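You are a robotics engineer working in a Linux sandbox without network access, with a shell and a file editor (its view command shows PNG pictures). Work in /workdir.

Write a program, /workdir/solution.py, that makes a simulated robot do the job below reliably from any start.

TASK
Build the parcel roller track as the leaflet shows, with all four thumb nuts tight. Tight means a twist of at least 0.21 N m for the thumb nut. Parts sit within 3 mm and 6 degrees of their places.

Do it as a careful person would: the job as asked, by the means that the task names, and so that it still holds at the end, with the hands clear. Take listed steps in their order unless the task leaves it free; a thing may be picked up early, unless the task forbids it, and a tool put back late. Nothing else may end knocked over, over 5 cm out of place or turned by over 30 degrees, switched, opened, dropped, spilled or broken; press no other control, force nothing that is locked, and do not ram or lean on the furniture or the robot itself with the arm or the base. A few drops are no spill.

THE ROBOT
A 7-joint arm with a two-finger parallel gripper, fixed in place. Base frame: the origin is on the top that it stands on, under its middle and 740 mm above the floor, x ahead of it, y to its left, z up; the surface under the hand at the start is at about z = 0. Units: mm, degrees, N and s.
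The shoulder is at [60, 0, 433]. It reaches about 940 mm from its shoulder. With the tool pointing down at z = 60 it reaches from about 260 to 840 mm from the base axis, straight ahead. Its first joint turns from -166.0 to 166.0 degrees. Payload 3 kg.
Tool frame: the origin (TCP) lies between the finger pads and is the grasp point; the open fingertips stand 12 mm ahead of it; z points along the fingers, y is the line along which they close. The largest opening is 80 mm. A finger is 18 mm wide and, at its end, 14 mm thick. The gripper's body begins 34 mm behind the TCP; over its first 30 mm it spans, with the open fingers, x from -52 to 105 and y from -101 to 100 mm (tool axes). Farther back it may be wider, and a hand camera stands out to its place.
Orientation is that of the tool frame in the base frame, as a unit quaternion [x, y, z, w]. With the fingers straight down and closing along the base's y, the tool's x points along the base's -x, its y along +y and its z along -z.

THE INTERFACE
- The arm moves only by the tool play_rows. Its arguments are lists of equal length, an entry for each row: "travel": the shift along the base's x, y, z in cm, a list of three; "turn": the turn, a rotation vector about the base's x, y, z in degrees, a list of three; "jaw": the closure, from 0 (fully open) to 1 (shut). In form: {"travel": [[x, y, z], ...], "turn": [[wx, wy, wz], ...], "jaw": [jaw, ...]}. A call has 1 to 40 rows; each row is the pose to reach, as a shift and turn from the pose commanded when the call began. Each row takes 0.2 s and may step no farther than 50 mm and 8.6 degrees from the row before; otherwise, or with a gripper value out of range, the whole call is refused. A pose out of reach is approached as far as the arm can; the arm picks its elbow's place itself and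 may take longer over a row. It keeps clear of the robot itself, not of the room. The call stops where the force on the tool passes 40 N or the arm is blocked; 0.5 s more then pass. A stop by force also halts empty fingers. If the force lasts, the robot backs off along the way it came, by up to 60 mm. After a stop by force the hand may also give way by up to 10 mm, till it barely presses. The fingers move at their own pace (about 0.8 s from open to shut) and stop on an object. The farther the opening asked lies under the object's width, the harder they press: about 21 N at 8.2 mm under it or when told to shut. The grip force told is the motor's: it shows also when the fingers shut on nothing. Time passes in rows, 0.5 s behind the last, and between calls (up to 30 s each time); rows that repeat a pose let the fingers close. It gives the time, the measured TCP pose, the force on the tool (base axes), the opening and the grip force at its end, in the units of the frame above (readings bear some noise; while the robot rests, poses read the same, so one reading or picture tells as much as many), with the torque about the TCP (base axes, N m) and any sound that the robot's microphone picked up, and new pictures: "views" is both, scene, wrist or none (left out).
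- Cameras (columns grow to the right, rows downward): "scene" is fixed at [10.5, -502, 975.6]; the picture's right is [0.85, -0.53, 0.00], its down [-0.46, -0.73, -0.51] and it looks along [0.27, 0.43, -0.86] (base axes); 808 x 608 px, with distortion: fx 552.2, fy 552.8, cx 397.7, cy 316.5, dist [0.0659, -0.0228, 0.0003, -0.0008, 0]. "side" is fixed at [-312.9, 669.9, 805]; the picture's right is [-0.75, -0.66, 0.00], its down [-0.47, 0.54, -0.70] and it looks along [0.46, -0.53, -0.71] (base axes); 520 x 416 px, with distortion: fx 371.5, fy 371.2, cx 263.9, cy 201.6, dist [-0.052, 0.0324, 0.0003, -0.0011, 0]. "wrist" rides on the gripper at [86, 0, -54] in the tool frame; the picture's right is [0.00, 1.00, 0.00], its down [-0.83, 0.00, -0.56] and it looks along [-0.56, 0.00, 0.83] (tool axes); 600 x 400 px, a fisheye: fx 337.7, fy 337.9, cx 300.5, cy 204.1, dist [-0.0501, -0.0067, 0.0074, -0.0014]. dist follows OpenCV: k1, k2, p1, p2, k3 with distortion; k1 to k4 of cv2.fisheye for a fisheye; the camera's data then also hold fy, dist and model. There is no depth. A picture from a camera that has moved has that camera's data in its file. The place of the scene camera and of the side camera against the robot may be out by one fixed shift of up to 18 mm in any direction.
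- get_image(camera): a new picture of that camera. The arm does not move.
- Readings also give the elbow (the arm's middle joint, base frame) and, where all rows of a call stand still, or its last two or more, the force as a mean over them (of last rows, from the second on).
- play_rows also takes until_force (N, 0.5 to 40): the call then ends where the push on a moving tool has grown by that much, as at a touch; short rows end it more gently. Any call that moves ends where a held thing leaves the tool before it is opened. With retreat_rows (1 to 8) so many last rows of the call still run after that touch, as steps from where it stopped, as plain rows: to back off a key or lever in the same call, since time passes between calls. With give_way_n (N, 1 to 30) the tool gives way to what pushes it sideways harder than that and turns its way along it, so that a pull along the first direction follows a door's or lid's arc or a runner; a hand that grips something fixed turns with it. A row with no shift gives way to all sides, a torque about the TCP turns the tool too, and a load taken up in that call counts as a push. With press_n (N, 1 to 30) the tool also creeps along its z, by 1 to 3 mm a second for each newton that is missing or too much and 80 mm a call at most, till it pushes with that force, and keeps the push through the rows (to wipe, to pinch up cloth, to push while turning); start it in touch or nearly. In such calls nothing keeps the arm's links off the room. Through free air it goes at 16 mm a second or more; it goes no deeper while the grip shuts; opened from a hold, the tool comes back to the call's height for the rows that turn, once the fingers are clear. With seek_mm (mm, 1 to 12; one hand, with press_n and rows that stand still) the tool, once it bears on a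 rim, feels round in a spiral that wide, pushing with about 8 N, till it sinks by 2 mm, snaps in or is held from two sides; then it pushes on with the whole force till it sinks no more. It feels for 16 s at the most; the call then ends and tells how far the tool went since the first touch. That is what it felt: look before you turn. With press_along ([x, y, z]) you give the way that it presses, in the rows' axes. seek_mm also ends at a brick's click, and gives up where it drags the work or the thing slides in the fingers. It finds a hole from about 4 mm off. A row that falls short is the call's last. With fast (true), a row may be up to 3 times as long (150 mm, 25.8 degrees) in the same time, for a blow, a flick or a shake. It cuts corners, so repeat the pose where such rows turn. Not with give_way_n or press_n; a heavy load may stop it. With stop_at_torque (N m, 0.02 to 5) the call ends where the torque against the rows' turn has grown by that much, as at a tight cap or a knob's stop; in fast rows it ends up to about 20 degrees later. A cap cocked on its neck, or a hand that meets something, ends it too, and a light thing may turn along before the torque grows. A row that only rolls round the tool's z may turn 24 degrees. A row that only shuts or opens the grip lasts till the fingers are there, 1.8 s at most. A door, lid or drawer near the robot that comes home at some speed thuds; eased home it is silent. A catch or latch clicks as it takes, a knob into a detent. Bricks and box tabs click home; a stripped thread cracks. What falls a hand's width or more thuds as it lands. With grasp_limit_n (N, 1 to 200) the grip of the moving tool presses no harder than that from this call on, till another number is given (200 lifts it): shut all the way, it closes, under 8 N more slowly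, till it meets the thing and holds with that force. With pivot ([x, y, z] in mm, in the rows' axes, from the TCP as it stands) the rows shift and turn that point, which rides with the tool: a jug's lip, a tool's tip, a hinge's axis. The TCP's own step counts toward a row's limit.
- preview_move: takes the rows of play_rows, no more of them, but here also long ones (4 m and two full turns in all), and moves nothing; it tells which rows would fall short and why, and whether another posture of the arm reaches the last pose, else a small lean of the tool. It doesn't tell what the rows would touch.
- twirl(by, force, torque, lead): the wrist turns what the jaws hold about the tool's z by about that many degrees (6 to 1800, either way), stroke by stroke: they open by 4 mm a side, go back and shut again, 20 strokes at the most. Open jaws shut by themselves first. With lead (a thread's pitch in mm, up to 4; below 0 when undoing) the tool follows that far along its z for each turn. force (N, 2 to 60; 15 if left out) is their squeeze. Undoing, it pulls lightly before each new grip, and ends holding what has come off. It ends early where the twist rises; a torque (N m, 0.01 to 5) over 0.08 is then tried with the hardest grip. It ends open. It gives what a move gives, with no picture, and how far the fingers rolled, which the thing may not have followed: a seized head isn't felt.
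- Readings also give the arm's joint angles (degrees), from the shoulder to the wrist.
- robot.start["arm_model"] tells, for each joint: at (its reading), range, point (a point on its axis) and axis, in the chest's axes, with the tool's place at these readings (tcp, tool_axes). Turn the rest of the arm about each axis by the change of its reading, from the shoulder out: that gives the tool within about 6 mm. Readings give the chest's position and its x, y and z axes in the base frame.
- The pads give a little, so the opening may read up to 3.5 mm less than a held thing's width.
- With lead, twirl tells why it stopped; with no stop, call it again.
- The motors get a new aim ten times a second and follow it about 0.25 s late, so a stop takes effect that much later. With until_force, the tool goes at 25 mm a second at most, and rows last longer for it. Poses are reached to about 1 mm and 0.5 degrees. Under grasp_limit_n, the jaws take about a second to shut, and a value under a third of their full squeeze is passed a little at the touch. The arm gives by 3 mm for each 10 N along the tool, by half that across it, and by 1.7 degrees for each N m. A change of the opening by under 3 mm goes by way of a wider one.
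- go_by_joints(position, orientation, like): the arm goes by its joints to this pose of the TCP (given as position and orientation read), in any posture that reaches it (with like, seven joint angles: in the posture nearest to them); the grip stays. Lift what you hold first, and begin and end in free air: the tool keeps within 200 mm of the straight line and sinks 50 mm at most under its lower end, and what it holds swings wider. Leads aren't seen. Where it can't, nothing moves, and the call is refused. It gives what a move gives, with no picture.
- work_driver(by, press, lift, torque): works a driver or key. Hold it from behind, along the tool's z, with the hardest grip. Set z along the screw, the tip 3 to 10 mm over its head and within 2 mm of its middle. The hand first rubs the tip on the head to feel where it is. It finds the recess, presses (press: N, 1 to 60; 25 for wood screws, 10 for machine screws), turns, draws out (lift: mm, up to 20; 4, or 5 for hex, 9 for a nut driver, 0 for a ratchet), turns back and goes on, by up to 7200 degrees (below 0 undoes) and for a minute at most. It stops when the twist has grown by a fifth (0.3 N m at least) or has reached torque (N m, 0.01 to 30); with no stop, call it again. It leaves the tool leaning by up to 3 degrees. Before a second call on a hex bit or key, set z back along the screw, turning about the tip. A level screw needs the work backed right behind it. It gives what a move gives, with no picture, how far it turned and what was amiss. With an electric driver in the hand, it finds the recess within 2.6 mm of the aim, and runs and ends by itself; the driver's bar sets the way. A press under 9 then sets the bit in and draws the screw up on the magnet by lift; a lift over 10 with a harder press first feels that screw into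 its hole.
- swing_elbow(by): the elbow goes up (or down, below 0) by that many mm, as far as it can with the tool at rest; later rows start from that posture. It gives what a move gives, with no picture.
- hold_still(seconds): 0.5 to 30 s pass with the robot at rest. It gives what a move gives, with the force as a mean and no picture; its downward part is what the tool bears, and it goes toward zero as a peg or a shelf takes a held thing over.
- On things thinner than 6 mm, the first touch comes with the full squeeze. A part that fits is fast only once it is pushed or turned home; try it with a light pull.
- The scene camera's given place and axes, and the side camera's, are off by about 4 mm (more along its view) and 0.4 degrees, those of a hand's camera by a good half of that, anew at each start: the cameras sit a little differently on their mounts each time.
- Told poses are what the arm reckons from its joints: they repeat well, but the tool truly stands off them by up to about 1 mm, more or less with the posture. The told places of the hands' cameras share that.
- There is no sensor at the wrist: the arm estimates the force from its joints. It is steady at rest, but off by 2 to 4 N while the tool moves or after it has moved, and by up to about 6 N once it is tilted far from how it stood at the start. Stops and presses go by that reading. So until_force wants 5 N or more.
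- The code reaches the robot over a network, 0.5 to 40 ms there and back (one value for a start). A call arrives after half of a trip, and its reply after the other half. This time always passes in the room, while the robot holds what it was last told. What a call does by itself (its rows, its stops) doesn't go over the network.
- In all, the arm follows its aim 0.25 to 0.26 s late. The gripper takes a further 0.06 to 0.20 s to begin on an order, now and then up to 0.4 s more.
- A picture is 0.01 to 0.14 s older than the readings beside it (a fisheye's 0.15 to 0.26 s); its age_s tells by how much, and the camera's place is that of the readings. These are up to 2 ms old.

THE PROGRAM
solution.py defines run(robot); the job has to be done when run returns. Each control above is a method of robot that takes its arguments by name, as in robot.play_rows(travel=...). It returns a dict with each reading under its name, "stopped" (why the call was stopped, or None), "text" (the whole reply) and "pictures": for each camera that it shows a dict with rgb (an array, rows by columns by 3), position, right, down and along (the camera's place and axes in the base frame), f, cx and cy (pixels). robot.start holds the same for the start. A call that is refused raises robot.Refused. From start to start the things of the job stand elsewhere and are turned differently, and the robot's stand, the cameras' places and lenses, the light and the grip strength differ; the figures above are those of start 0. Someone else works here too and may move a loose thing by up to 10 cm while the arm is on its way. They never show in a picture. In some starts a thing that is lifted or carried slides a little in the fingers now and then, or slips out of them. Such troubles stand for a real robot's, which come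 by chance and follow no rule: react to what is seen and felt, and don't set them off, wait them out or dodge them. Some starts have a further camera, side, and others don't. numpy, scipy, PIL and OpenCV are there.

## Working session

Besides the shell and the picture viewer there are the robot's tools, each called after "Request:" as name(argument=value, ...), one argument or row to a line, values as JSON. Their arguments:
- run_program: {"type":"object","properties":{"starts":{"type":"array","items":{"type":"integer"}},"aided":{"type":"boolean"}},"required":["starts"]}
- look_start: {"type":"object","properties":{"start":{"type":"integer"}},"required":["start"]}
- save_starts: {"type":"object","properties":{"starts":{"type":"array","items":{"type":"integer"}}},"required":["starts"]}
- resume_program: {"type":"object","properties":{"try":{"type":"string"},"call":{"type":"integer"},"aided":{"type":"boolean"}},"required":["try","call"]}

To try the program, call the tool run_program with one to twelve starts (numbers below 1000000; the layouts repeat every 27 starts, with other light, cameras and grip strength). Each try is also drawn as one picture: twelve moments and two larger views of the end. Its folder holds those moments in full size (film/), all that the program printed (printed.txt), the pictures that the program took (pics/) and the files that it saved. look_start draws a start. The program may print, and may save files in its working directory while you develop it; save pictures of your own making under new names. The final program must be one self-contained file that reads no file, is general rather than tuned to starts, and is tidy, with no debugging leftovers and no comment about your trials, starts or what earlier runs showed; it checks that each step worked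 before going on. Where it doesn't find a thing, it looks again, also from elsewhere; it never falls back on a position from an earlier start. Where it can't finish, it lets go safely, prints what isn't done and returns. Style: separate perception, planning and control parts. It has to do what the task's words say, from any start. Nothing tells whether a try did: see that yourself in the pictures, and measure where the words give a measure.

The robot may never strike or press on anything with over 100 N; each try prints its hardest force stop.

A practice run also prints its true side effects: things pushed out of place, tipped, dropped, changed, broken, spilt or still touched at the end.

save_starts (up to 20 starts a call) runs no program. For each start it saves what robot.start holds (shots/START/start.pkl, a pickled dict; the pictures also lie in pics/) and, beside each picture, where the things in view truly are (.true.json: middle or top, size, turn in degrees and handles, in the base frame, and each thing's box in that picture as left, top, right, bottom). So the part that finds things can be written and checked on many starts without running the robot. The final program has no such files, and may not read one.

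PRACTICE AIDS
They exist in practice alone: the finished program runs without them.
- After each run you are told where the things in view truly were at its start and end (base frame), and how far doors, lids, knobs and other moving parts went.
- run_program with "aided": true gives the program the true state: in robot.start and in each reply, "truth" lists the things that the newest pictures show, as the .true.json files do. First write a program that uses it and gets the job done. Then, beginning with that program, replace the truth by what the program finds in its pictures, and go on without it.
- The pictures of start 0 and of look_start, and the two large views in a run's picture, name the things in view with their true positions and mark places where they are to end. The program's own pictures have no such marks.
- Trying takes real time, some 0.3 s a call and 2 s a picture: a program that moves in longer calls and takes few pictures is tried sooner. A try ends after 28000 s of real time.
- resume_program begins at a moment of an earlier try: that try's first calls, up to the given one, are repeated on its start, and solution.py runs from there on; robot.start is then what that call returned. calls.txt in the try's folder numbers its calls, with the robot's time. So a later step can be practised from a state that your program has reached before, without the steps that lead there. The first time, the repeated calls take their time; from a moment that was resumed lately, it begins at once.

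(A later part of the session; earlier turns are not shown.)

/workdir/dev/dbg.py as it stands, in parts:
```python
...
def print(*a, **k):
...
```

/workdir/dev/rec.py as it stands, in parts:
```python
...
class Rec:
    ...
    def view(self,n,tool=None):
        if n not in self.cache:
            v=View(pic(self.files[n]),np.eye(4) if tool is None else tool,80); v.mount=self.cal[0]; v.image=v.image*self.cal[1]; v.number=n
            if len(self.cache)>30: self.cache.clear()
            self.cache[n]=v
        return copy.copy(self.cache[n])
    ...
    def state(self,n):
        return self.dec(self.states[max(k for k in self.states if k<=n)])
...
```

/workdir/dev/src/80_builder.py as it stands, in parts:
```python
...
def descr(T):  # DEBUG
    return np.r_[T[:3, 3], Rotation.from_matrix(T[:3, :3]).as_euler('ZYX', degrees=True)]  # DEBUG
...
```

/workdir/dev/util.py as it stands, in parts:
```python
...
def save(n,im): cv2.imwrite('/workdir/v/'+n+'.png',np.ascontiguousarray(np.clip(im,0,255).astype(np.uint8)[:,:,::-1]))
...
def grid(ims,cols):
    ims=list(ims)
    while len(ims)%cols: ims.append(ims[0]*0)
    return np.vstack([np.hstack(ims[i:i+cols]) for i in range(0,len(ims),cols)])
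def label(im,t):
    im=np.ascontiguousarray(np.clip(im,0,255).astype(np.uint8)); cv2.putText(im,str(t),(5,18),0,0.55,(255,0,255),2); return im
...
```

```bash
cd /workdir/dev; cat src/75_scout.py src/80_builder.py
```

```text
# ======================================================================================
# Control: looking around
# ======================================================================================

SEAT_SUPPORT = 0.15


class Scout:
    """Takes the pictures and keeps the scene up to date; missed are finds that did not hold up."""

    def __init__(self, arm):
        self.arm, self.scene, self.surveys, self.missed = arm, None, 0, []

    @property
    def hand(self):
        return hand_spheres(self.arm.opening, self.arm.load)

    def look_from(self, lookouts, airspace=None):
        views = []
        for joints in lookouts:
            if joints is not None and self.arm.travel(joints, airspace or self.scene.airspace()):
                views.append(self.arm.look().behind(self.arm.carried_solids()))
        return views

    def overview(self):
        """Pictures from high up, from other places each time."""
        airspace = self.scene.airspace() if self.scene else [GROUND.grown(200)]
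        tools = first_lookouts(wrapped(17 * self.surveys, 45))
        self.surveys += 1
        self.arm.grip(80)
        lookouts = [best_stance(tool, self.hand, airspace)[1] for tool in tools]
        views = self.look_from(lookouts, airspace) or [self.arm.look()]
        if self.arm.calibration is None:
            self.arm.calibration = Calibration(views)
            views = [self.arm.calibration.correct(view) for view in views]
        return views

    def survey(self, steps):
        """Looks over the whole table for the frame and for the parts that the steps need."""
        views = self.overview()
        room = self.scene.room if self.scene else find_room(views)
        lookouts = plan_survey(room, views[0], views, 13 if self.surveys > 1 else 9, self.hand)
        views += self.look_from(lookouts, [GROUND.grown(100)] + room.furniture)
        built = self.scene.built if self.scene else []
        room = find_room(views)
        frame, racks = find_frame(room, views, built), find_racks(room, views)
        scene = self.scene = Scene(room, frame, racks, built=built)
        for kind in KINDS:
            count = sum(step.kind is kind for step in steps)
            scene.loose += self.find(kind, count, room.table, TABLE_HALF, views) if count else []
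        print("survey", descr(scene.frame), [f"{p.model.name[:2]}{p.support*100:.0f}" for p in scene.loose])  # DEBUG
        self.missed = []
        self.gauge()

    def find(self, kind, count, area, half, views):
        """New parts of a kind in an area, but none where one has twice failed to show."""
        scene, missed = self.scene, [part for part in self.missed if part.model is kind]
        phantoms = [first for first, second in itertools.combinations(missed, 2)
                    if apart(first.where, second.where) < 15]
        known = (scene.things() + solids_of(phantoms) + OWN_BASE
                 + [LEAFLET_BOARD.grown(6).moved(scene.room.leaflet)]
                 + [RED_CROSSBAR.moved(scene.frame)] * (kind is END_STOP))
        return find_parts(kind, count, area, half, views, scene.room.cover + scene.work(), known)

    def search(self, part):
        """Looks for a part around the place where it was last known, and tells if it found it."""
        spot, views = part.where[:3, 3] * (1, 1, 0), []
        for _ in range(2):
            eye = views[0].eye if views else None
            views += self.look_from([plan_look(self.scene, spot, 280, self.hand, other_eye=eye)[1]])
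        reach = 130 + part.model.half[0]
        found = self.find(part.model, 1, pose(spot), (reach, reach), views) if views else []
        print("   search", [(descr(p.where), round(p.support, 2)) for p in found])  # DEBUG
        self.scene.loose += found
        return bool(found)

    def sight_frame(self, views, doubt):
        scene = self.scene
        cover = scene.room.cover + solids_of(scene.loose)
        return measure_frame(scene.frame, views, doubt, cover, scene.built)

    def frame_stands(self, views, within):
        """Whether the views show the frame where it was last measured."""
        found = self.sight_frame(views, 5)
        studs = np.c_[STUDS, np.zeros(4)]
        shift = length(apply(found.where, studs) - apply(self.scene.frame, studs)).max()
        print("   frame", round(shift, 1), round(found.support, 2))  # DEBUG
        return found.support > 1.5 * FRAME_SUPPORT and shift < within

    def gauge(self, within=0.0):
        """Measures the frame anew, unless it stands within so much of its place; returns views."""
        scene = self.scene
        looks = plan_frame_looks(scene, self.hand)
        looks.sort(key=lambda joints: length(joints - self.arm.joints))
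        views = self.look_from(looks[:1])
        if within and self.frame_stands(views, within):
            return views
        views += self.look_from(looks[1:])
        found = self.sight_frame(views, 5)
        print("   gauge", descr(inverse(scene.frame) @ found.where)[[0, 1, 3]], round(found.support, 2))  # DEBUG
        if found.support < 1.5 * FRAME_SUPPORT:
            return self.relocate(views)
        scene.frame = found.where
        return views

    def relocate(self, views):
        """Finds the frame again after it has moved, and returns the last views of it."""
        scene, camera = self.scene, self.arm.look()
        views = views + self.look_from(plan_survey(scene.room, camera, views, 5, self.hand))
        scene.frame = find_frame(scene.room, views, scene.built)
        views = self.look_from(plan_frame_looks(scene, self.hand))
        scene.frame = self.sight_frame(views, 8).where
        print("   relocate", descr(scene.frame))  # DEBUG
        return views

    def refresh(self, part, views):
        """Corrects a loose part's pose by the views; if they don't show it, it is searched for."""
        kind, cover = part.model, self.scene.room.cover + self.scene.things(part)
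        found = recognise(part, views, cover)
        last = fit(kind, found.where, views[-1:], (0.3, 0.3, 0.3, 0, 0, 0), cover, (4, 2)).support
        print("   see", descr(found.where), (found.where - part.where)[:3, 3], round(found.support, 2), round(last, 2), kind.stances.index(found.stance))  # DEBUG
        if found.support < 0.8 * kind.sure or last < 0.55 * kind.sure:
            self.scene.loose.remove(part)
            self.missed.append(part)
            self.search(part)
            raise Trouble(f"the {kind.name} was not where it had been seen")
        part.where, part.stance = found.where, found.stance

    def close_looks(self, part, other_eye):
        """Views of a part from close by and from elsewhere than another place of the camera."""
        kind = part.model
        targets = apply(part.where, kind.ends if kind.is_bar else [(0, 0, 0)])
        axis = part.where[:3, 0] * (not kind.is_ring)
        return self.look_from([
            plan_look(self.scene, target, 150, self.hand, other_eye=other_eye, axis=axis)[1]
            for target in targets])

    def locate(self, part, hover):
        """Looks at a loose part and its neighbours, before the hand goes to hover over it."""
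        scene, outline = self.scene, outline_spheres(part.model, part.where)
        views = self.close_looks(part, None if hover is None else apply(hover, CAMERA_MOUNT[:3, 3]))
        if views:
            self.refresh(part, views)
        for other in scene.loose:
            if other is not part and gap(other.solids, *outline) < 40:
                found = examine(other, views, scene.room.cover + scene.things(other), 0)
                if found.support > other.model.sure:
                    other.where = found.where
        return views

    def inspect(self, step, within):
        """The part that was let go over a step's seat; in doubt, it is looked at again."""
        scene, views = self.scene, [self.arm.look()] + self.gauge(1.3)
        others = [part for part in scene.built if part.where is not step.seat]
        cover = scene.room.cover + placed(FRAME.solids + solids_of(others), scene.frame)
        seat = scene.frame @ step.seat
        found = fit_seated(step.kind, seat, views, cover)
        print("   seat", descr(inverse(seat) @ found.where), round(found.support, 2))  # DEBUG
        if found.support < 2 * SEAT_SUPPORT or found.offset_from(seat) > within:
            views += self.close_looks(Part(step.kind, seat), views[0].eye)
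            found = fit_seated(step.kind, seat, views, cover)
            print("   seat again", descr(inverse(seat) @ found.where), round(found.support, 2))  # DEBUG
        return found


# ======================================================================================
# Control: the work
# ======================================================================================

SAFE_HEIGHT, HELD_SUPPORT = 135.0, 0.2
NUT_TORQUE, STALL_ANGLE, NUT_PLAY = 0.24, 50.0, 1.5
MOST_SETBACKS, MOST_TURNS, MOST_PULLS = 25, 11, 3


class Builder:
    """Carries out the leaflet's steps; todo are those still open, slack the nuts not yet tight."""

    def __init__(self, robot):
        self.arm = Arm(robot)
        self.scout = Scout(self.arm)
        self.todo, self.slack = leaflet_steps(), []
        self.origin, self.lost, self.pulls = None, None, 0
        self.mishaps = (Trouble, ValueError, robot.Refused)

    @property
    def scene(self):
        return self.scout.scene

    def start(self, errand):
        """Brings the arm to where an errand begins, if need be from higher up."""
        for _ in range(2):
            if self.arm.travel(errand.joints, self.scene.airspace()):
                return
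            self.arm.rise(SAFE_HEIGHT)
        self.scene.failed.append(errand.tool)
        raise Trouble("there is no free way for the arm")

    def approach(self, part, step):
        """Brings the open hand over a part, and returns the pick that suits what it sees there."""
        views = self.scout.locate(part, plan_fetch(self.scene, [part], step).hover)
        pick = plan_fetch(self.scene, [part], step)
        if not pick.part:
            self.scene.felt = []
            raise Trouble(f"the hand cannot get at the {part.model.name}")
        print(f"   pick {pick.cost:.0f}", descr(inverse(pick.held))[[0, 2, 4]], round(tilt(pick.tool)), round(pick.opening), pick.joints.round())  # DEBUG
        self.arm.grip(pick.opening)
        self.start(pick)
        planned = part.where
        self.scout.refresh(part, views + [self.arm.look()])
        if part.offset_from(planned) > 8 or not are_close(part.where, planned, 8, 6):
            raise Trouble(f"the {part.model.name} lies otherwise than planned for")
        correction = part.where @ inverse(planned)
        return replace(pick, way=[correction @ tool for tool in pick.way])

    def straddle(self, pick):
        """Lowers the open fingers round a part, and returns how far they stay from the pick.

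        Where they meet something, they feel for a way a little to either side.
        """
        arm, height = self.arm, BACK_OFF
        arm.move(pick.way[0])
        for side in (0, 2, -2):
            tool = pick.tool @ pose((0, side, 0))
            arm.move(backed_off(tool, height))
            if arm.move(tool, 5, until_force=10) and arm.error(tool) < 3:
                arm.settle(tool, 0.9)
            miss = (inverse(arm.tool) @ tool)[:3, 3]
            print("   miss", miss)  # DEBUG
            if length(miss[:2]) < 2.5 and miss[2] < 4.2:
                return miss
            height = min(miss[2] + 10, BACK_OFF)
        self.scene.felt += [Box(arm.tool @ pose((0, side * (pick.opening / 2 + 7), 20)), (5, 4, 8))
                            for side in (-1, 1)]
        self.withdraw(pick)
        raise Trouble(f"something was in the way of the fingers at the {pick.part.model.name}")

    def take(self, pick):
        """Closes the fingers round a part and lifts it clear."""
        arm, part = self.arm, pick.part
        self.scene.failed.append(pick.tool)
        miss = self.straddle(pick)
        arm.grip(0)
        print("   gap", arm.opening)  # DEBUG
        if not max(pick.width - 4.5, 1.5) < arm.opening < pick.opening - 1.5:
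            self.withdraw(pick)
            raise Trouble(f"the fingers missed the {part.model.name}")
        self.scene.loose.remove(part)
        self.origin, arm.held_at = pick, pick.width
        arm.load = Part(part.model, shifted(pick.held, miss * (1, 0, 1)))
        for tool in plan_exit(self.scene, pick, arm.load):
            arm.lift(tool)
        self.scene.felt, self.scene.failed = [], self.scene.failed[:-1]

    def withdraw(self, pick):
        """Opens the fingers and backs away along the way of a pick."""
        self.arm.grip(pick.opening)
        for tool in (pick.way[1], pick.hover):
            self.arm.move(tool, 15)

    def sight_load(self):
        """Checks by eye how the part sits in the fingers, and returns the view."""
        view = self.arm.look()
        seen = fit_held(self.arm.load, view)
        print("   held", descr(inverse(self.arm.load.where) @ seen.where), round(seen.support, 2))  # DEBUG
        if seen.support > HELD_SUPPORT:
            self.arm.load = seen
        return view

    def carry(self, step):
        """Brings the held part over its seat and returns the errand, if the grip suits it."""
        for attempt in range(4):
            planned = self.arm.load
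            errand = plan_place(self.scene, step, planned.where)
            if errand.hover is None:
                return None
            print(f"   place {errand.cost:.0f}", errand.drop, errand.joints.round())  # DEBUG
            self.start(errand)
            view = self.sight_load().behind(self.arm.carried_solids())
            if attempt == 0 and not self.scout.frame_stands([view], 3):
                self.scout.gauge()
            elif length(rotation_vector(self.arm.load.where @ inverse(planned.where))) < 5:
                return errand
        return None

    def insert(self, step, errand, offset):
        """Lowers the held part past its ledges, and tells whether it got down to its drop."""
        arm, seat = self.arm, self.scene.frame @ errand.seat @ pose(offset)

        def tool_at(height):
            return raised(seat, height) @ inverse(arm.load.where)

        def height():
            return arm.tool[2, 3] - tool_at(0)[2, 3]

        def sink(to):
            goal = raised(arm.tool, to - height())
            if height() > to + 0.8 and arm.move(goal, 4, until_force=12) and arm.error(goal) > 4:
                print("   fell short", round(height() - to, 1))  # DEBUG
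                self.scene.failed.append(errand.tool)
            return height() < to + 1.8

        entry = tool_at(max(step.ledges[0] + 2, errand.drop))
        arm.move(raised(entry, errand.way[0][2, 3] - entry[2, 3]))
        if not arm.move(entry, 6, until_force=15):
            return False
        arm.settle(entry, 0.6)
        for ledge in step.ledges:
            if ledge > errand.drop and sink(ledge + 2):
                arm.wiggle(min(7, height() - errand.drop), 1.5)
                print(f"   wiggled to {height() - ledge:.1f}")  # DEBUG
                if step.kind.is_ring and height() > ledge - 2.5:
                    arm.rows(np.zeros((2, 3)), press_n=6, seek_mm=4, press_along=[0, 0, -1])
                    print(f"   sought to {height() - ledge:.1f}")  # DEBUG
                if height() > ledge - 2:
                    return False
        if not sink(errand.drop) and height() > step.ledges[-1] - 3:
            return False
        self.sight_load()
        ends = apply(inverse(seat) @ arm.carried_part().where, step.kind.ends)
        print("   ends", ends[:, 2] - errand.drop)  # DEBUG
        return ends[:, 2].max() < max(errand.drop + 3, step.ledges[-1] - 3)

    def deliver(self, step):
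        """Puts the held part on its seat and returns that seat, or None if it won't go there."""
        arm = self.arm
        for shift in step.shifts:
            errand = self.carry(step)
            if errand is None:
                return None
            is_down = self.insert(step, errand, (shift, 0, 0))
            if is_down:
                arm.grip(errand.opening)
            arm.rise(errand.way[0][2, 3])
            if apart(arm.tool, errand.hover) > 10:
                arm.move(errand.hover)
            if is_down:
                return errand.seat
            self.scout.gauge()
        return None

    def set_down(self):
        """Leaves the held part on the bare table, or else where it was taken from."""
        arm, opening = self.arm, self.origin.opening
        errand = plan_set_down(self.scene, arm.load, opening)
        errand = self.origin if errand.hover is None else errand
        print("   set down", errand.tool[:3, 3], round(tilt(errand.tool)))  # DEBUG
        self.start(errand)
        for tool in errand.way[:2]:
            arm.move(tool)
        arm.move(errand.tool, 5, until_force=10)
        part = arm.carried_part()
        self.withdraw(replace(errand, opening=opening))
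        self.scout.search(part)

    def fit_part(self):
        """Fetches the next part and puts it in its place."""
        step, part = plan_next(self.scene, self.todo)
        if part is None:
            self.scout.survey(self.todo)
            raise Trouble(f"no {step.kind.name} was in sight")
        print(step.kind.name, step.seat[:3, 3])  # DEBUG
        self.take(self.approach(part, step))
        seat = self.deliver(step)
        if seat is None:
            raise Trouble(f"the {step.kind.name} has to be gripped anew")
        self.todo.remove(step)
        self.scene.failed = []
        self.scene.built.append(Part(step.kind, step.seat))
        self.slack += [step] * (step.kind is THUMB_NUT)
        self.check(step, 0.8 * step.play)

    def check(self, step, expected):
        """Tells how high a step's part stands over its seat; if it is off it, the step reopens."""
        found, seat = self.scout.inspect(step, expected), self.scene.frame @ step.seat
        is_seen = found.support > SEAT_SUPPORT
        if is_seen and found.offset_from(seat) < step.play:
            return found.where[2, 3] - seat[2, 3]
        self.scene.built = [part for part in self.scene.built if part.where is not step.seat]
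        self.todo.insert(0, step)
        self.slack = [other for other in self.slack if other is not step]
        if is_seen:
            self.scene.loose.append(found)
        else:
            self.scout.search(found)
        raise Trouble(f"the {step.kind.name} did not settle in its place")

    def reach_stud(self, top):
        """Sets the open fingers round the top of a stud, and returns the errand that led there."""
        arm, errand = self.arm, plan_spin(self.scene, top)
        if errand.hover is None:
            raise Trouble("the hand has no room at a stud")
        print("stud", errand.stroke, errand.joints.round())  # DEBUG
        arm.grip(errand.opening)
        self.start(errand)
        arm.move(errand.way[0])
        arm.move(errand.tool, 5, until_force=12)
        if arm.error(errand.tool) > 3:
            self.scene.failed.append(errand.tool)
            self.leave_stud(errand)
            self.scout.gauge()
            raise Trouble("the fingers did not get round a stud")
        return errand

    def leave_stud(self, errand):
        self.arm.grip(errand.opening)
        self.arm.roll(heading((inverse(self.arm.tool) @ errand.tool)[:3, 0]))
        self.arm.rise(errand.way[0][2, 3])
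        self.arm.move(errand.hover)

    def draw_frame_out(self, top, shift):
        """Pulls the frame by one of its studs."""
        self.pulls += 1
        errand = self.reach_stud(top)
        self.arm.grip(0)
        self.arm.move(shifted(self.arm.tool, shift), 4)
        self.leave_stud(errand)
        self.scout.relocate([])

    def run_down(self, errand):
        """Turns the nut between the fingers till stroke after stroke stalls right at its start."""
        arm, first, stalls = self.arm, errand.tool @ pose(yaw=-errand.stroke / 2), []
        while len(stalls) < MOST_TURNS * 360 / errand.stroke:
            back = inverse(arm.tool) @ first
            arm.roll(heading(back[:3, 0]), back[2, 3])
            arm.settle(first, 1.0)
            arm.grip(0)
            if abs(arm.opening - THUMB_NUT.width) > 5:
                break
            start = arm.tool
            has_stopped = not arm.roll(errand.stroke, 0.6, stop_at_torque=NUT_TORQUE)
            turned = heading((inverse(start) @ arm.tool)[:3, 0])
            stalls.append(has_stopped and turned < STALL_ANGLE)
            print("   stroke", round(turned), has_stopped, arm.opening, arm.last["gripper_force"], arm.last["ft_torque"][2]) if len(stalls) < 3 or has_stopped or any(stalls[-3:]) else 0  # DEBUG
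            arm.grip(errand.opening)
            if sum(stalls[-5:]) == 4:
                print("   strokes", errand.stroke, "".join(".x"[int(s)] for s in stalls), arm.opening, arm.joints.round())  # DEBUG
                return True
        print("   strokes", errand.stroke, "".join(".x"[int(s)] for s in stalls), arm.opening, arm.joints.round())  # DEBUG
        return False

    def tighten(self, step):
        errand = self.reach_stud(self.scene.frame @ step.seat)
        has_stalled = self.run_down(errand)
        self.leave_stud(errand)
        if self.check(step, NUT_PLAY) > NUT_PLAY or not has_stalled:
            raise Trouble("a nut is not tight yet")
        self.slack.remove(step)

    def advance(self):
        if self.scene is None:
            self.scout.survey(self.todo)
        elif self.arm.load:
            self.set_down()
        elif self.pulls < MOST_PULLS and plan_pull(self.scene):
            self.draw_frame_out(*plan_pull(self.scene))
        elif self.slack:
            self.tighten(self.slack[0])
        else:
            self.fit_part()

    def recover(self):
        """Gets the hand clear after a setback, and looks for a part that has been lost."""
        if not self.arm.load:
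            self.arm.grip(self.arm.opening + 4)
        self.arm.rise(SAFE_HEIGHT)
        lost, self.lost = self.lost, None
        if lost and not self.scout.search(lost):
            self.scout.survey(self.todo)

    def build(self):
        is_upset, setbacks = False, 0
        while (self.todo or self.slack) and setbacks < MOST_SETBACKS:
            try:
                if is_upset:
                    self.recover()
                is_upset = False
                self.advance()
            except self.mishaps as error:
                print(f"Setback: {error}.")
                self.lost = error.part if isinstance(error, Loss) else self.lost
                is_upset, setbacks = True, setbacks + 1

    def finish(self):
        """Lets go of what is held, takes the hand away and tells what is left undone."""
        try:
            if self.arm.load:
                self.set_down()
            self.arm.rise(SAFE_HEIGHT + 60)
        except self.mishaps as error:
            print(f"Setback: {error}.")
        for step in self.todo:
            print(f"Not done: one {step.kind.name} is not in its place.")
        for _ in self.slack:
            print("Not done: one thumb nut is not tight.")
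        if not self.todo and not self.slack:
            print("The roller track is built and its four nuts are tight.")


def run(robot):
    builder = Builder(robot)
    builder.build()
    builder.finish()


def descr(T):  # DEBUG
    return np.r_[T[:3, 3], Rotation.from_matrix(T[:3, :3]).as_euler('ZYX', degrees=True)]  # DEBUG
np.set_printoptions(precision=1, suppress=True, linewidth=200)  # DEBUG
```

```bash
cd /workdir/dev; cat dbg.py; cat tgt.py; cat rec.py; cat lg.sh; cat util.py; cat t31.py
```

```text
# ---- development hooks (not part of the final program)
import pickle as _pk, time as _tm, builtins as _bi
_LOG = open("log.txt", "w"); _REC = []; _STATES = {}; _TRUTH = {}; _TOOLS = {}


class _Proxy:
    def __init__(self, robot):
        self._r, self.n, self.t, self.Refused, self.start = robot, 0, 0.0, robot.Refused, robot.start

    def __getattr__(self, name):
        def call(**k):
            self.n += 1
            r = getattr(self._r, name)(**k)
            self.t = r.get("time_s", self.t)
            if k.get("views"):
                _TRUTH[self.n] = r.get("truth")
            if r.get("sound") or "heard" in r["text"]:
                print("   sound", r.get("sound") or r["text"][r["text"].find("heard"):][:40].split("\n")[0])
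            return r
        return call


_RACKS = {}; _P = None; _SETBACKS = []


def print(*a, **k):
    s = " ".join(str(x) for x in a)
    _LOG.write(f"{_P.n if _P else 0:4d} {_P.t if _P else 0:5.0f} {s}\n"); _LOG.flush()
    if s.startswith("Setback"):
        _SETBACKS.append(s)
    if s.startswith(("Setback", "Not done", "The roller", "##")):
        _bi.print(_P.n, s[:150])


def _enc(x):
    if isinstance(x, View):
        return ("view", x.number, x.tool, _enc(x.cover))
    if isinstance(x, Racks):
        return _RACKS.setdefault(id(x), ("obj", "Racks", dict(margins=("raw", np.float32(x.margins)), chart=("obj", "Chart", {k: ("raw", np.float32(v)) for k, v in x.chart.__dict__.items()}), keep=("raw", None))))
    if isinstance(x, Stance):
        return next(("stance", k.name, i) for k in KINDS for i, s in enumerate(k.stances) if s is x)
    if isinstance(x, Model):
        return ("model", x.name)
    if isinstance(x, Solid):
        return ("solid", type(x).__name__, np.float32(x.frame[:3]), np.float32(x.half))
    if isinstance(x, (Part, Scene, Room, Step, Fit, Errand, Racks, Chart)):
        return ("obj", type(x).__name__, {k: _enc(v) for k, v in x.__dict__.items()})
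    if isinstance(x, (list, tuple)):
        return ("list", [_enc(v) for v in x])
    return ("raw", x)


def _record(name):
    inner = globals()[name]

    def outer(*a):
        args = _enc(a); r = inner(*a)
        if name != "examine" or not _IN_FIND:
            _REC.append((name, _P.n, args, _enc(r)))
        return r
    globals()[name] = outer


_IN_FIND = []
_find = find_parts


def find_parts(*a):
    _IN_FIND.append(1)
    try:
        return _find(*a)
    finally:
        _IN_FIND.pop()


for _n in ("examine", "fit_held", "fit_seated", "measure_frame", "find_parts"):
    _record(_n)
_look = Arm.look


def _look2(self):
    v = _look(self); v.number = _P.n; _TOOLS[_P.n] = (self.tool, self.opening)
    return v


Arm.look = _look2
_advance = Builder.advance


def _dump(b):
    c = b.arm.calibration
    _pk.dump(dict(rec=_REC, states=_STATES, truth=_TRUTH, tools=_TOOLS, cal=(c.mount, c.gain) if c else None), open("rec.pkl", "wb"))


def _advance2(self):
    _STATES[_P.n] = _enc([self.scene, self.todo, self.slack, self.arm.load, self.arm.joints])
    _dump(self)
    if _P.t > 2700 or len(_SETBACKS) > 9:
        raise KeyboardInterrupt
    _advance(self)


Builder.advance = _advance2


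def _prepare(builder):
    pass


def run(robot):
    global _P
    _P = _Proxy(robot); t0 = _tm.time()
    builder = Builder(_P)
    _prepare(builder)
    try:
        builder.build()
        builder.finish()
    except BaseException:
        import traceback; print("## " + traceback.format_exc()[-140:]); print(traceback.format_exc())
    _dump(builder)
    print(f"## robot {_P.t:.0f} s, real {_tm.time() - t0:.0f} s, cpu {_tm.process_time():.0f} s")
def _build(self):
    self.scout.survey(self.todo)
    if plan_pull(self.scene):
        print('## pull', plan_pull(self.scene)[1]); self.draw_frame_out(*plan_pull(self.scene)); print('## frame', descr(self.scene.frame))
    hard = []
    for part in self.scene.loose:
        step = next(s for s in self.todo if s.kind is part.model)
        pick = plan_fetch(self.scene, [part], step)
        near_base = min(s.distance(part.where[:3, 3] * (1, 1, 0) + (0, 0, 80)) for s in OWN_BASE) < 60
        if pick.cost > 13.5 or part.stance is not part.model.stances[0] or near_base:
            hard.append((self.todo.index(step), -min(pick.cost, 99), part))
    hard = [h for h in sorted(hard, key=lambda h: h[1])[:2]]
    for _, cost, part in sorted(hard, key=lambda h: h[0]):
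        kind = part.model
        print("## case", kind.name, part.where[:3, 3].round(), round(-cost))
        where, trouble = part.where[:3, 3], None
        for attempt in range(4):
            try:
                if trouble:
                    self.recover()
                trouble = None
                if self.arm.load:
                    self.set_down(); where = self.scene.loose[-1].where[:3, 3]
                _STATES[_P.n] = _enc([self.scene, self.todo, self.slack, self.arm.load, self.arm.joints]); _dump(self)
                part = min((p for p in self.scene.loose if p.model is kind), key=lambda p: length(p.where[:3, 3] - where))
                step = next(s for s in self.todo if s.kind is kind)
                self.take(self.approach(part, step))
                if kind.is_ring or kind is GUIDE_RAIL:
                    if self.carry(step) is None:
                        raise Trouble("regrip")
                    self.set_down()
                else:
                    if self.deliver(step) is None:
                        raise Trouble("regrip")
                    self.todo.remove(step); self.scene.built.append(Part(step.kind, step.seat)); self.check(step, 0.8 * step.play)
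                print("## ok"); break
            except (Trouble, self.arm.robot.Refused) as error:
                print(f"Setback: {error}."); trouble = error; self.lost = getattr(error, "part", self.lost)
        if self.arm.load:
            self.set_down()
        self.arm.rise(SAFE_HEIGHT)
    self.todo = []


Builder.build = _build
from truth import *
MODELS={m.name:m for m in KINDS+[FRAME]}
class Rec:
    def __init__(self,run):
        self.dir=glob.glob(f'/workdir/runs/*{run}')[-1]; d=pickle.load(open(self.dir+'/rec.pkl','rb')); self.__dict__.update(d); self.cache={}; self.files=dict(zip(sorted(self.truth),sorted(glob.glob(self.dir+'/pics/*_wrist.png'),key=lambda f:int(f.split('/')[-1].split('_')[0]))[1:]))
    def view(self,n,tool=None):
        if n not in self.cache:
            v=View(pic(self.files[n]),np.eye(4) if tool is None else tool,80); v.mount=self.cal[0]; v.image=v.image*self.cal[1]; v.number=n
            if len(self.cache)>30: self.cache.clear()
            self.cache[n]=v
        return copy.copy(self.cache[n])
    def dec(self,x):
        t=x[0]
        if t=='view': v=self.view(x[1],x[2]); v.tool=x[2]; v.cover=self.dec(x[3]); return v
        if t=='stance': return MODELS[x[1]].stances[x[2]]
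        if t=='model': return MODELS[x[1]]
        if t=='solid': return globals()[x[1]](np.vstack([np.float64(x[2]),(0,0,0,1)]),x[3])
        if t=='obj':
            o=globals()[x[1]].__new__(globals()[x[1]]); o.__dict__.update({k:self.dec(v) for k,v in x[2].items()}); return o
        if t=='list': return [self.dec(v) for v in x[1]]
        return x[1]
    def calls(self,name,lo=0,hi=1e9):
        for nm,n,a,r in self.rec:
            if nm==name and lo<=n<=hi: yield n,self.dec(a),self.dec(r)
    def state(self,n):
        return self.dec(self.states[max(k for k in self.states if k<=n)])
    def true(self,n,part):
        T=self.truth.get(n) or []
        if isinstance(T,dict): T=T.get('things',T)
        T=[t for t in T if t['name']==part.model.name]
        t=min(T,key=lambda t:length(t['centre']-part.where[:3,3]),default=None)
        return t if t and length(t['centre']-part.where[:3,3])<25 else None
#!/bin/bash
# lg.sh run lo hi
awk -v lo=${2:-0} -v hi=${3:-99999} '$1>=lo && $1<=hi' /workdir/runs/*$1/log.txt | sed 's/; the commanded pose[^[]*/ /; s/stopped in row//; s/the force on the tool //; s/changed by as much as was asked/asked/; s/  */ /g' | cut -c1-${4:-130}
from lib import *
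import json,glob,pickle,time
def pic(path):
    p=json.load(open(path.replace('.png','.json'))); p['rgb']=cv2.imread(path)[:,:,::-1].copy(); return p
def told(p):
    T=pose(p['position']); T[:3,:3]=Rotation.from_matrix(np.array([p[n] for n in ('right','down','along')]).T).as_matrix(); return T@inverse(CAMERA_MOUNT)
def view(path,gap=80):
    p=pic(path); return View(p,told(p),gap)
def save(n,im): cv2.imwrite('/workdir/v/'+n+'.png',np.ascontiguousarray(np.clip(im,0,255).astype(np.uint8)[:,:,::-1]))
def overlay(view,items,scale=2,cover=()):
    im=cv2.resize(np.clip(view.image,0,255).astype(np.uint8),None,fx=scale,fy=scale,interpolation=cv2.INTER_CUBIC)
    for model,where in items:
        t=Trace(view,model,where,2,cover)
        if not len(t.points): continue
        o,w=t.nearest_edges()
        for u,a,b in zip(t.pixels,o,w):
            cv2.circle(im,tuple((((u+0.5)*scale-0.5)*8).astype(int)),8,(0,255,0) if abs(a)<1 and b>0.25 else (255,0,0),-1,cv2.LINE_AA,3)
    return im
def grid(ims,cols):
    ims=list(ims)
    while len(ims)%cols: ims.append(ims[0]*0)
    return np.vstack([np.hstack(ims[i:i+cols]) for i in range(0,len(ims),cols)])
def label(im,t):
    im=np.ascontiguousarray(np.clip(im,0,255).astype(np.uint8)); cv2.putText(im,str(t),(5,18),0,0.55,(255,0,255),2); return im
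def ortho(v,frame,xr,yr,res):
    X,Y=np.meshgrid(np.arange(*xr,res),np.arange(*yr,res)); P=apply(frame,np.stack([X,Y,0*X],-1)); return v.colours(v.project(P))
def descr(T):
    return np.r_[T[:3,3],Rotation.from_matrix(T[:3,:3]).as_euler('ZYX',degrees=True)]
def mdesc(M): return M[:3,3].round(2),rotation_vector(M@inverse(CAMERA_MOUNT)).round(2)
M0=twist((0,0,0,-.16,0,.04))@CAMERA_MOUNT; M0[:3,3]=(86.1,0.05,-53.85)
def v0(run,n,gap):
    p=pic(glob.glob(f'/workdir/runs/{run}_*/pics/{n}_wrist.png')[0]); s=pickle.load(open('/workdir/shots/0/start.pkl','rb'))
    v=View(p,shifted(told(p),s['position']-told(s['pictures']['wrist'])[:3,3]),gap); v.mount=M0; return v
from truth import *
import sys
R=pickle.load(open('rooms2.pkl','rb'))
def scene_of(n):
    _,vs=survey(n); room=Room(*R[n][:2]); sc=Scene(room,R[n][2],find_racks(room,vs)); tp=true_parts(n%27)
    for nm,w,si,s in pickle.load(open(f'inv{n}.pkl','rb')):
        k=NAMED[nm]; p=Part(k,w,k.stances[si],s)
        q=min([q for q in tp if q.model is k],key=lambda q:apart(q.where,w),default=None)
        if q is not None and apart(q.where,w)<15: p.where[:3,3]=q.where[:3,3]
        elif k.is_ring and si==0: p.where[2,3]=k.half[2]+(8 if w[2,3]>k.half[2]+4.5 else 0)
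        sc.loose.append(p)
    return sc
def gripof(e):
    a=e.tool@e.held; sk=np.degrees(np.arccos(np.clip(abs(a[:3,0]@e.part.where[:3,0]),0,1))) if e.part.model.is_roller else 0 if e.part.model.is_ring else np.degrees(np.arccos(np.clip(abs(a[:3,1]@e.part.where[:3,1]),0,1)))
    g=inverse(e.held); return f's{g[0,3]:.0f}r{g[2,3]:.0f}p{tilt(g):.0f}t{tilt(e.tool):.0f}k{sk:.0f}'
if __name__=='__main__':
  for n in map(int,sys.argv[1:]):
    n+=54; sc=scene_of(n); t=time.time(); out=[]; H=hand_spheres(40); todo=leaflet_steps()
    if plan_pull(sc): sc.frame=shifted(sc.frame,plan_pull(sc)[1]); print('pulled')
    while todo:
        stage=[s for s in todo if s.kind is todo[0].kind or s.kind.is_roller]; e=Errand()
        for p in sc.loose:
            st=next((s for s in stage if s.kind is p.model),None)
            if st and p.model.is_roller and FRAME_BLOCK.moved(sc.frame).distance(p.where[:3,3])<65:
                e=plan_transfer(sc,[p],st)
                if e.part: break
        if not e.part:
            st=todo[0]; e=plan_transfer(sc,[p for p in sc.loose if p.model is st.kind],st)
        p=e.part; todo.remove(st)
        if p is None:
            p=[p for p in sc.loose if p.model is st.kind][0]; e=plan_rescue(sc,p); d=plan_set_down(sc,Part(p.model,e.held),e.width+4) if e.cost<np.inf else Errand()
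            out.append(f'[{st.kind.name} {p.where[:3,3].round()} rescue {e.cost:.0f} down {d.cost:.0f} plain {plan_place(sc,st,inverse(pose((0,0,st.kind.rises[0]))@DOWN)).cost:.0f}]')
        else: out.append(f'{e.cost:.0f}'+(gripof(e) if e.cost>17 or not gripof(e).endswith('k0') else ''))
        if e.cost<np.inf and min(plan_look(sc,apply(p.where,x),150,H,other_eye=apply(e.hover,CAMERA_MOUNT[:3,3]))[0] for x in p.model.ends*p.model.is_bar)==np.inf: out.append('NOLOOK')
        sc.loose.remove(p); sc.built.append(Part(st.kind,st.seat))
        if st.kind is THUMB_NUT:
            e=plan_spin(sc,sc.frame@st.seat); out[-1]+=f'/{e.stroke}({e.cost:.0f})'
    print(n%27,' '.join(out),f'{time.time()-t:.0f}s',flush=True)
```

```bash
cd /workdir/dev; ./lg.sh 043_start104 280 420 170 | head -120
```

```text
 283 476 frame 0.3 0.57
 283 476 seat [ 0.1 -0.5 -1.6 0. 0.1 -0.3] 0.6
 283 476 keeper bar [ 0. -78. 42.]
 294 503 see [320.2 15.8 19.4 0.2 0.2 -0. ] [ 1. 0.5 -2.6] 0.57 0.6 0
 294 503 pick 15 [-0. 4. 0.] 5 27 [ 10. 21. 7. 159. 106. 3. -90.]
 298 514 see [320.3 15.8 19.4 0.2 0.2 -0. ] [ 0.1 -0. -0. ] 0.61 0.67 0
 301 519 miss [-0.1 -0.3 0.5]
 302 520 gap 18.0
 304 523 stop: 6: passed its limit at 40 N (the readings are from after the stop); the c [379.5 15.8 48.7]
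 306 526 Setback: the keeper bar does not come free.
 312 535 search [(array([374.8, 13.6, 13.3, 0.2, 0.5, -0. ]), 0.53)]
 312 535 keeper bar [ 0. -78. 42.]
 321 554 see [379.5 16.3 19.5 0.2 0.2 -0. ] [4.7 2.7 6.3] 0.56 0.7 0
 321 554 pick 10 [45. 4. 0.] 0 25 [ 3. 22. 0. 158. -0. 0. 2.]
 326 565 see [379.6 16.3 19.7 0.3 0.1 -0. ] [0.1 0. 0.1] 0.57 0.6 0
 329 571 stop: 12: asked [424.7 16.2 30.5]
 329 571 miss [0.1 0.3 6.9]
 331 573 stop: 5: passed its limit at 40 N (the readings are from after the stop); the c [425.5 18.9 30.6]
 331 573 miss [ 0.9 -0.4 7. ]
 333 575 stop: 4: passed its limit at 40 N (the readings are from after the stop); the c [425.6 13.9 30.4]
 333 575 miss [1. 0.6 6.8]
 336 579 Setback: something was in the way of the fingers at the keeper bar.
 338 581 keeper bar [ 0. -78. 42.]
 347 599 see [379.1 16.6 20.5 0.2 0.3 -0. ] [-0.5 0.3 0.8] 0.6 0.68 0
 347 599 pick 10 [ 22. 4. -12.] 12 25 [ 1. 21. 2. 153. -1. 18. 2.]
 352 610 see [379. 16.1 19.1 0.4 0. -0. ] [-0.1 -0.6 -1.4] 0.61 0.73 0
 357 617 miss [ 0.1 0.9 -0.1]
 358 618 gap 18.3
 360 621 place 2 22 [ 84. 17. -19. 159. 1. 15. -28.]
 365 630 held [ 0. 0. 0.5 -0.2 0.2 -0. ] 0.63
 365 630 frame 0.7 0.63
 368 637 wiggled to -5.1
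 370 643 wiggled to -4.7
 372 644 held [ 0. -0.1 -0. 0. -0.2 0. ] 0.75
 372 644 ends [-1.3 1.3]
 377 651 frame 0.3 0.59
 377 651 seat [ 1. 0.6 1.6 0.1 0.2 -2.6] 0.72
 377 651 keeper bar [ 0. 78. 42.]
 381 662 refused [126. 82. -96. 144. 56. 106. -81.] [148. 91. -76. 166. 80. 106. -82.]
 383 663 refused [135. 86. -84. 156. 69. 102. -82.] [148. 91. -76. 166. 80. 106. -82.]
 384 663 refused [135. 86. -84. 156. 69. 102. -82.] [148. 90. -96. 167. 59. 109. -83.]
 386 664 refused [ 137. 82. -101. 155. 53. 105. -81.] [148. 91. -76. 166. 80. 106. -82.]
 387 664 refused [ 137. 82. -101. 155. 53. 105. -81.] [148. 90. -96. 167. 59. 109. -83.]
 392 675 see [320.6 57.8 19.5 0.2 0.2 -0. ] [ 0.8 -0.5 -0.5] 0.57 0.57 0
 392 675 Setback: the hand cannot get at the keeper bar.
 394 678 keeper bar [ 0. 78. 42.]
 399 692 refused [126. 81. -96. 144. 56. 105. -81.] [146. 88. -76. 166. 79. 103. -82.]
 401 693 refused [135. 84. -84. 156. 69. 100. -82.] [146. 88. -76. 166. 79. 103. -82.]
 402 693 refused [135. 84. -84. 156. 69. 100. -82.] [147. 92. -96. 166. 60. 111. -84.]
 404 694 refused [ 137. 81. -101. 155. 53. 104. -81.] [146. 88. -76. 166. 79. 103. -82.]
 405 694 refused [ 137. 81. -101. 155. 53. 104. -81.] [147. 92. -96. 166. 60. 111. -84.]
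 410 704 see [320.6 57.8 19.2 0.2 -0. -0. ] [-0. 0.1 -0.3] 0.56 0.56 0
 410 704 Setback: the hand cannot get at the keeper bar.
 412 708 keeper bar [ 0. 78. 42.]
 417 721 refused [126. 82. -96. 144. 56. 105. -81.] [146. 88. -76. 166. 79. 103. -82.]
 419 722 refused [134. 84. -84. 156. 69. 101. -82.] [146. 88. -76. 166. 79. 103. -82.]
 420 722 refused [134. 84. -84. 156. 69. 101. -82.] [147. 92. -96. 166. 60. 111. -84.]
```

```bash
cd /workdir/runs/043_start104; ls; ls film | head -20; ls pics | wc -l; grep -n "^304\|^303\|^302\|^305" calls.txt | cut -c1-300; cd /workdir/dev; cat > t81.py <<'E'
from rec import *
r=Rec('043_start104')
for n in (283,377):
    sc,todo,slack,load,j=r.state(n)
    print(n,'frame',descr(sc.frame),'leaflet',descr(sc.room.leaflet),'table',descr(sc.room.table))
    for p in sc.loose: print('  ',p.model.name,descr(p.where).round(1))
ims=[label(r.view(n,r.tools[n][0]).image,n) for n in sorted(r.tools) if 283<n<400]
print(len(ims))
save('a',grid(ims[:12],3))
E
OMP_NUM_THREADS=1 python3 t81.py
```

```text
calls.txt
film
film.png
log.txt
pics
printed.txt
rec.pkl
solution.py
00_0s.png
01_21s.png
02_87s.png
03_110s.png
04_157s.png
05_200s.png
06_281s.png
07_350s.png
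08_486s.png
09_603s.png
10_786s.png
11_857s.png
182
302:302 520.1 s play_rows
303:303 521.3 s play_rows
304:304 523.1 s play_rows
305:305 524.0 s play_rows
283 frame [301.68 268.64  -0.   -87.86   0.    -0.  ] leaflet [437.47 295.33   4.77   0.01   0.32  -0.  ] table [244.58 295.     0.     0.05   0.     0.  ]
   guide rail [320.5 -26.8  23.6   0.4   1.    0. ]
   guide rail [ 361.9 -140.    14.7    2.3    0.1    0. ]
   keeper bar [319.1  15.3  22.    0.2   0.1   0. ]
   keeper bar [319.6  57.9  20.    0.2  -0.   -0. ]
   thumb nut [ 508.1 -248.6    5.7    0.     0.     0. ]
   thumb nut [393.3 -76.7  11.9   0.   -0.   -0. ]
   thumb nut [ 416.8 -228.1    6.8    0.    -0.     0. ]
   thumb nut [ 154.6 -244.6    8.7    0.    -0.    -0. ]
   spacer [ 336.4 -221.8    8.9    0.     0.     0. ]
   spacer [ 272.8 -248.6    8.1    0.     0.    -0. ]
   spacer [ 339.4 -270.5    8.7    0.     0.     0. ]
   spacer [ 216.  -221.2    9.1 -108.6   87.8  169.5]
377 frame [301.68 268.64  -0.   -87.86   0.    -0.  ] leaflet [437.47 295.33   4.77   0.01   0.32  -0.  ] table [244.58 295.     0.     0.05   0.     0.  ]
   guide rail [318.9 -27.   23.7   0.3  -0.   -0. ]
   guide rail [ 361.9 -140.    14.7    2.3    0.1    0. ]
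   keeper bar [319.8  58.2  20.    0.2   0.1  -0. ]
   thumb nut [ 508.1 -248.6    5.7    0.     0.     0. ]
   thumb nut [393.3 -76.7  11.9   0.   -0.   -0. ]
   thumb nut [ 416.8 -228.1    6.8    0.    -0.     0. ]
   thumb nut [ 154.6 -244.6    8.7    0.    -0.    -0. ]
   spacer [ 336.4 -221.8    8.9    0.     0.     0. ]
   spacer [ 272.8 -248.6    8.1    0.     0.    -0. ]
   spacer [ 339.4 -270.5    8.7    0.     0.     0. ]
   spacer [ 216.  -221.2    9.1 -108.6   87.8  169.5]
16
```

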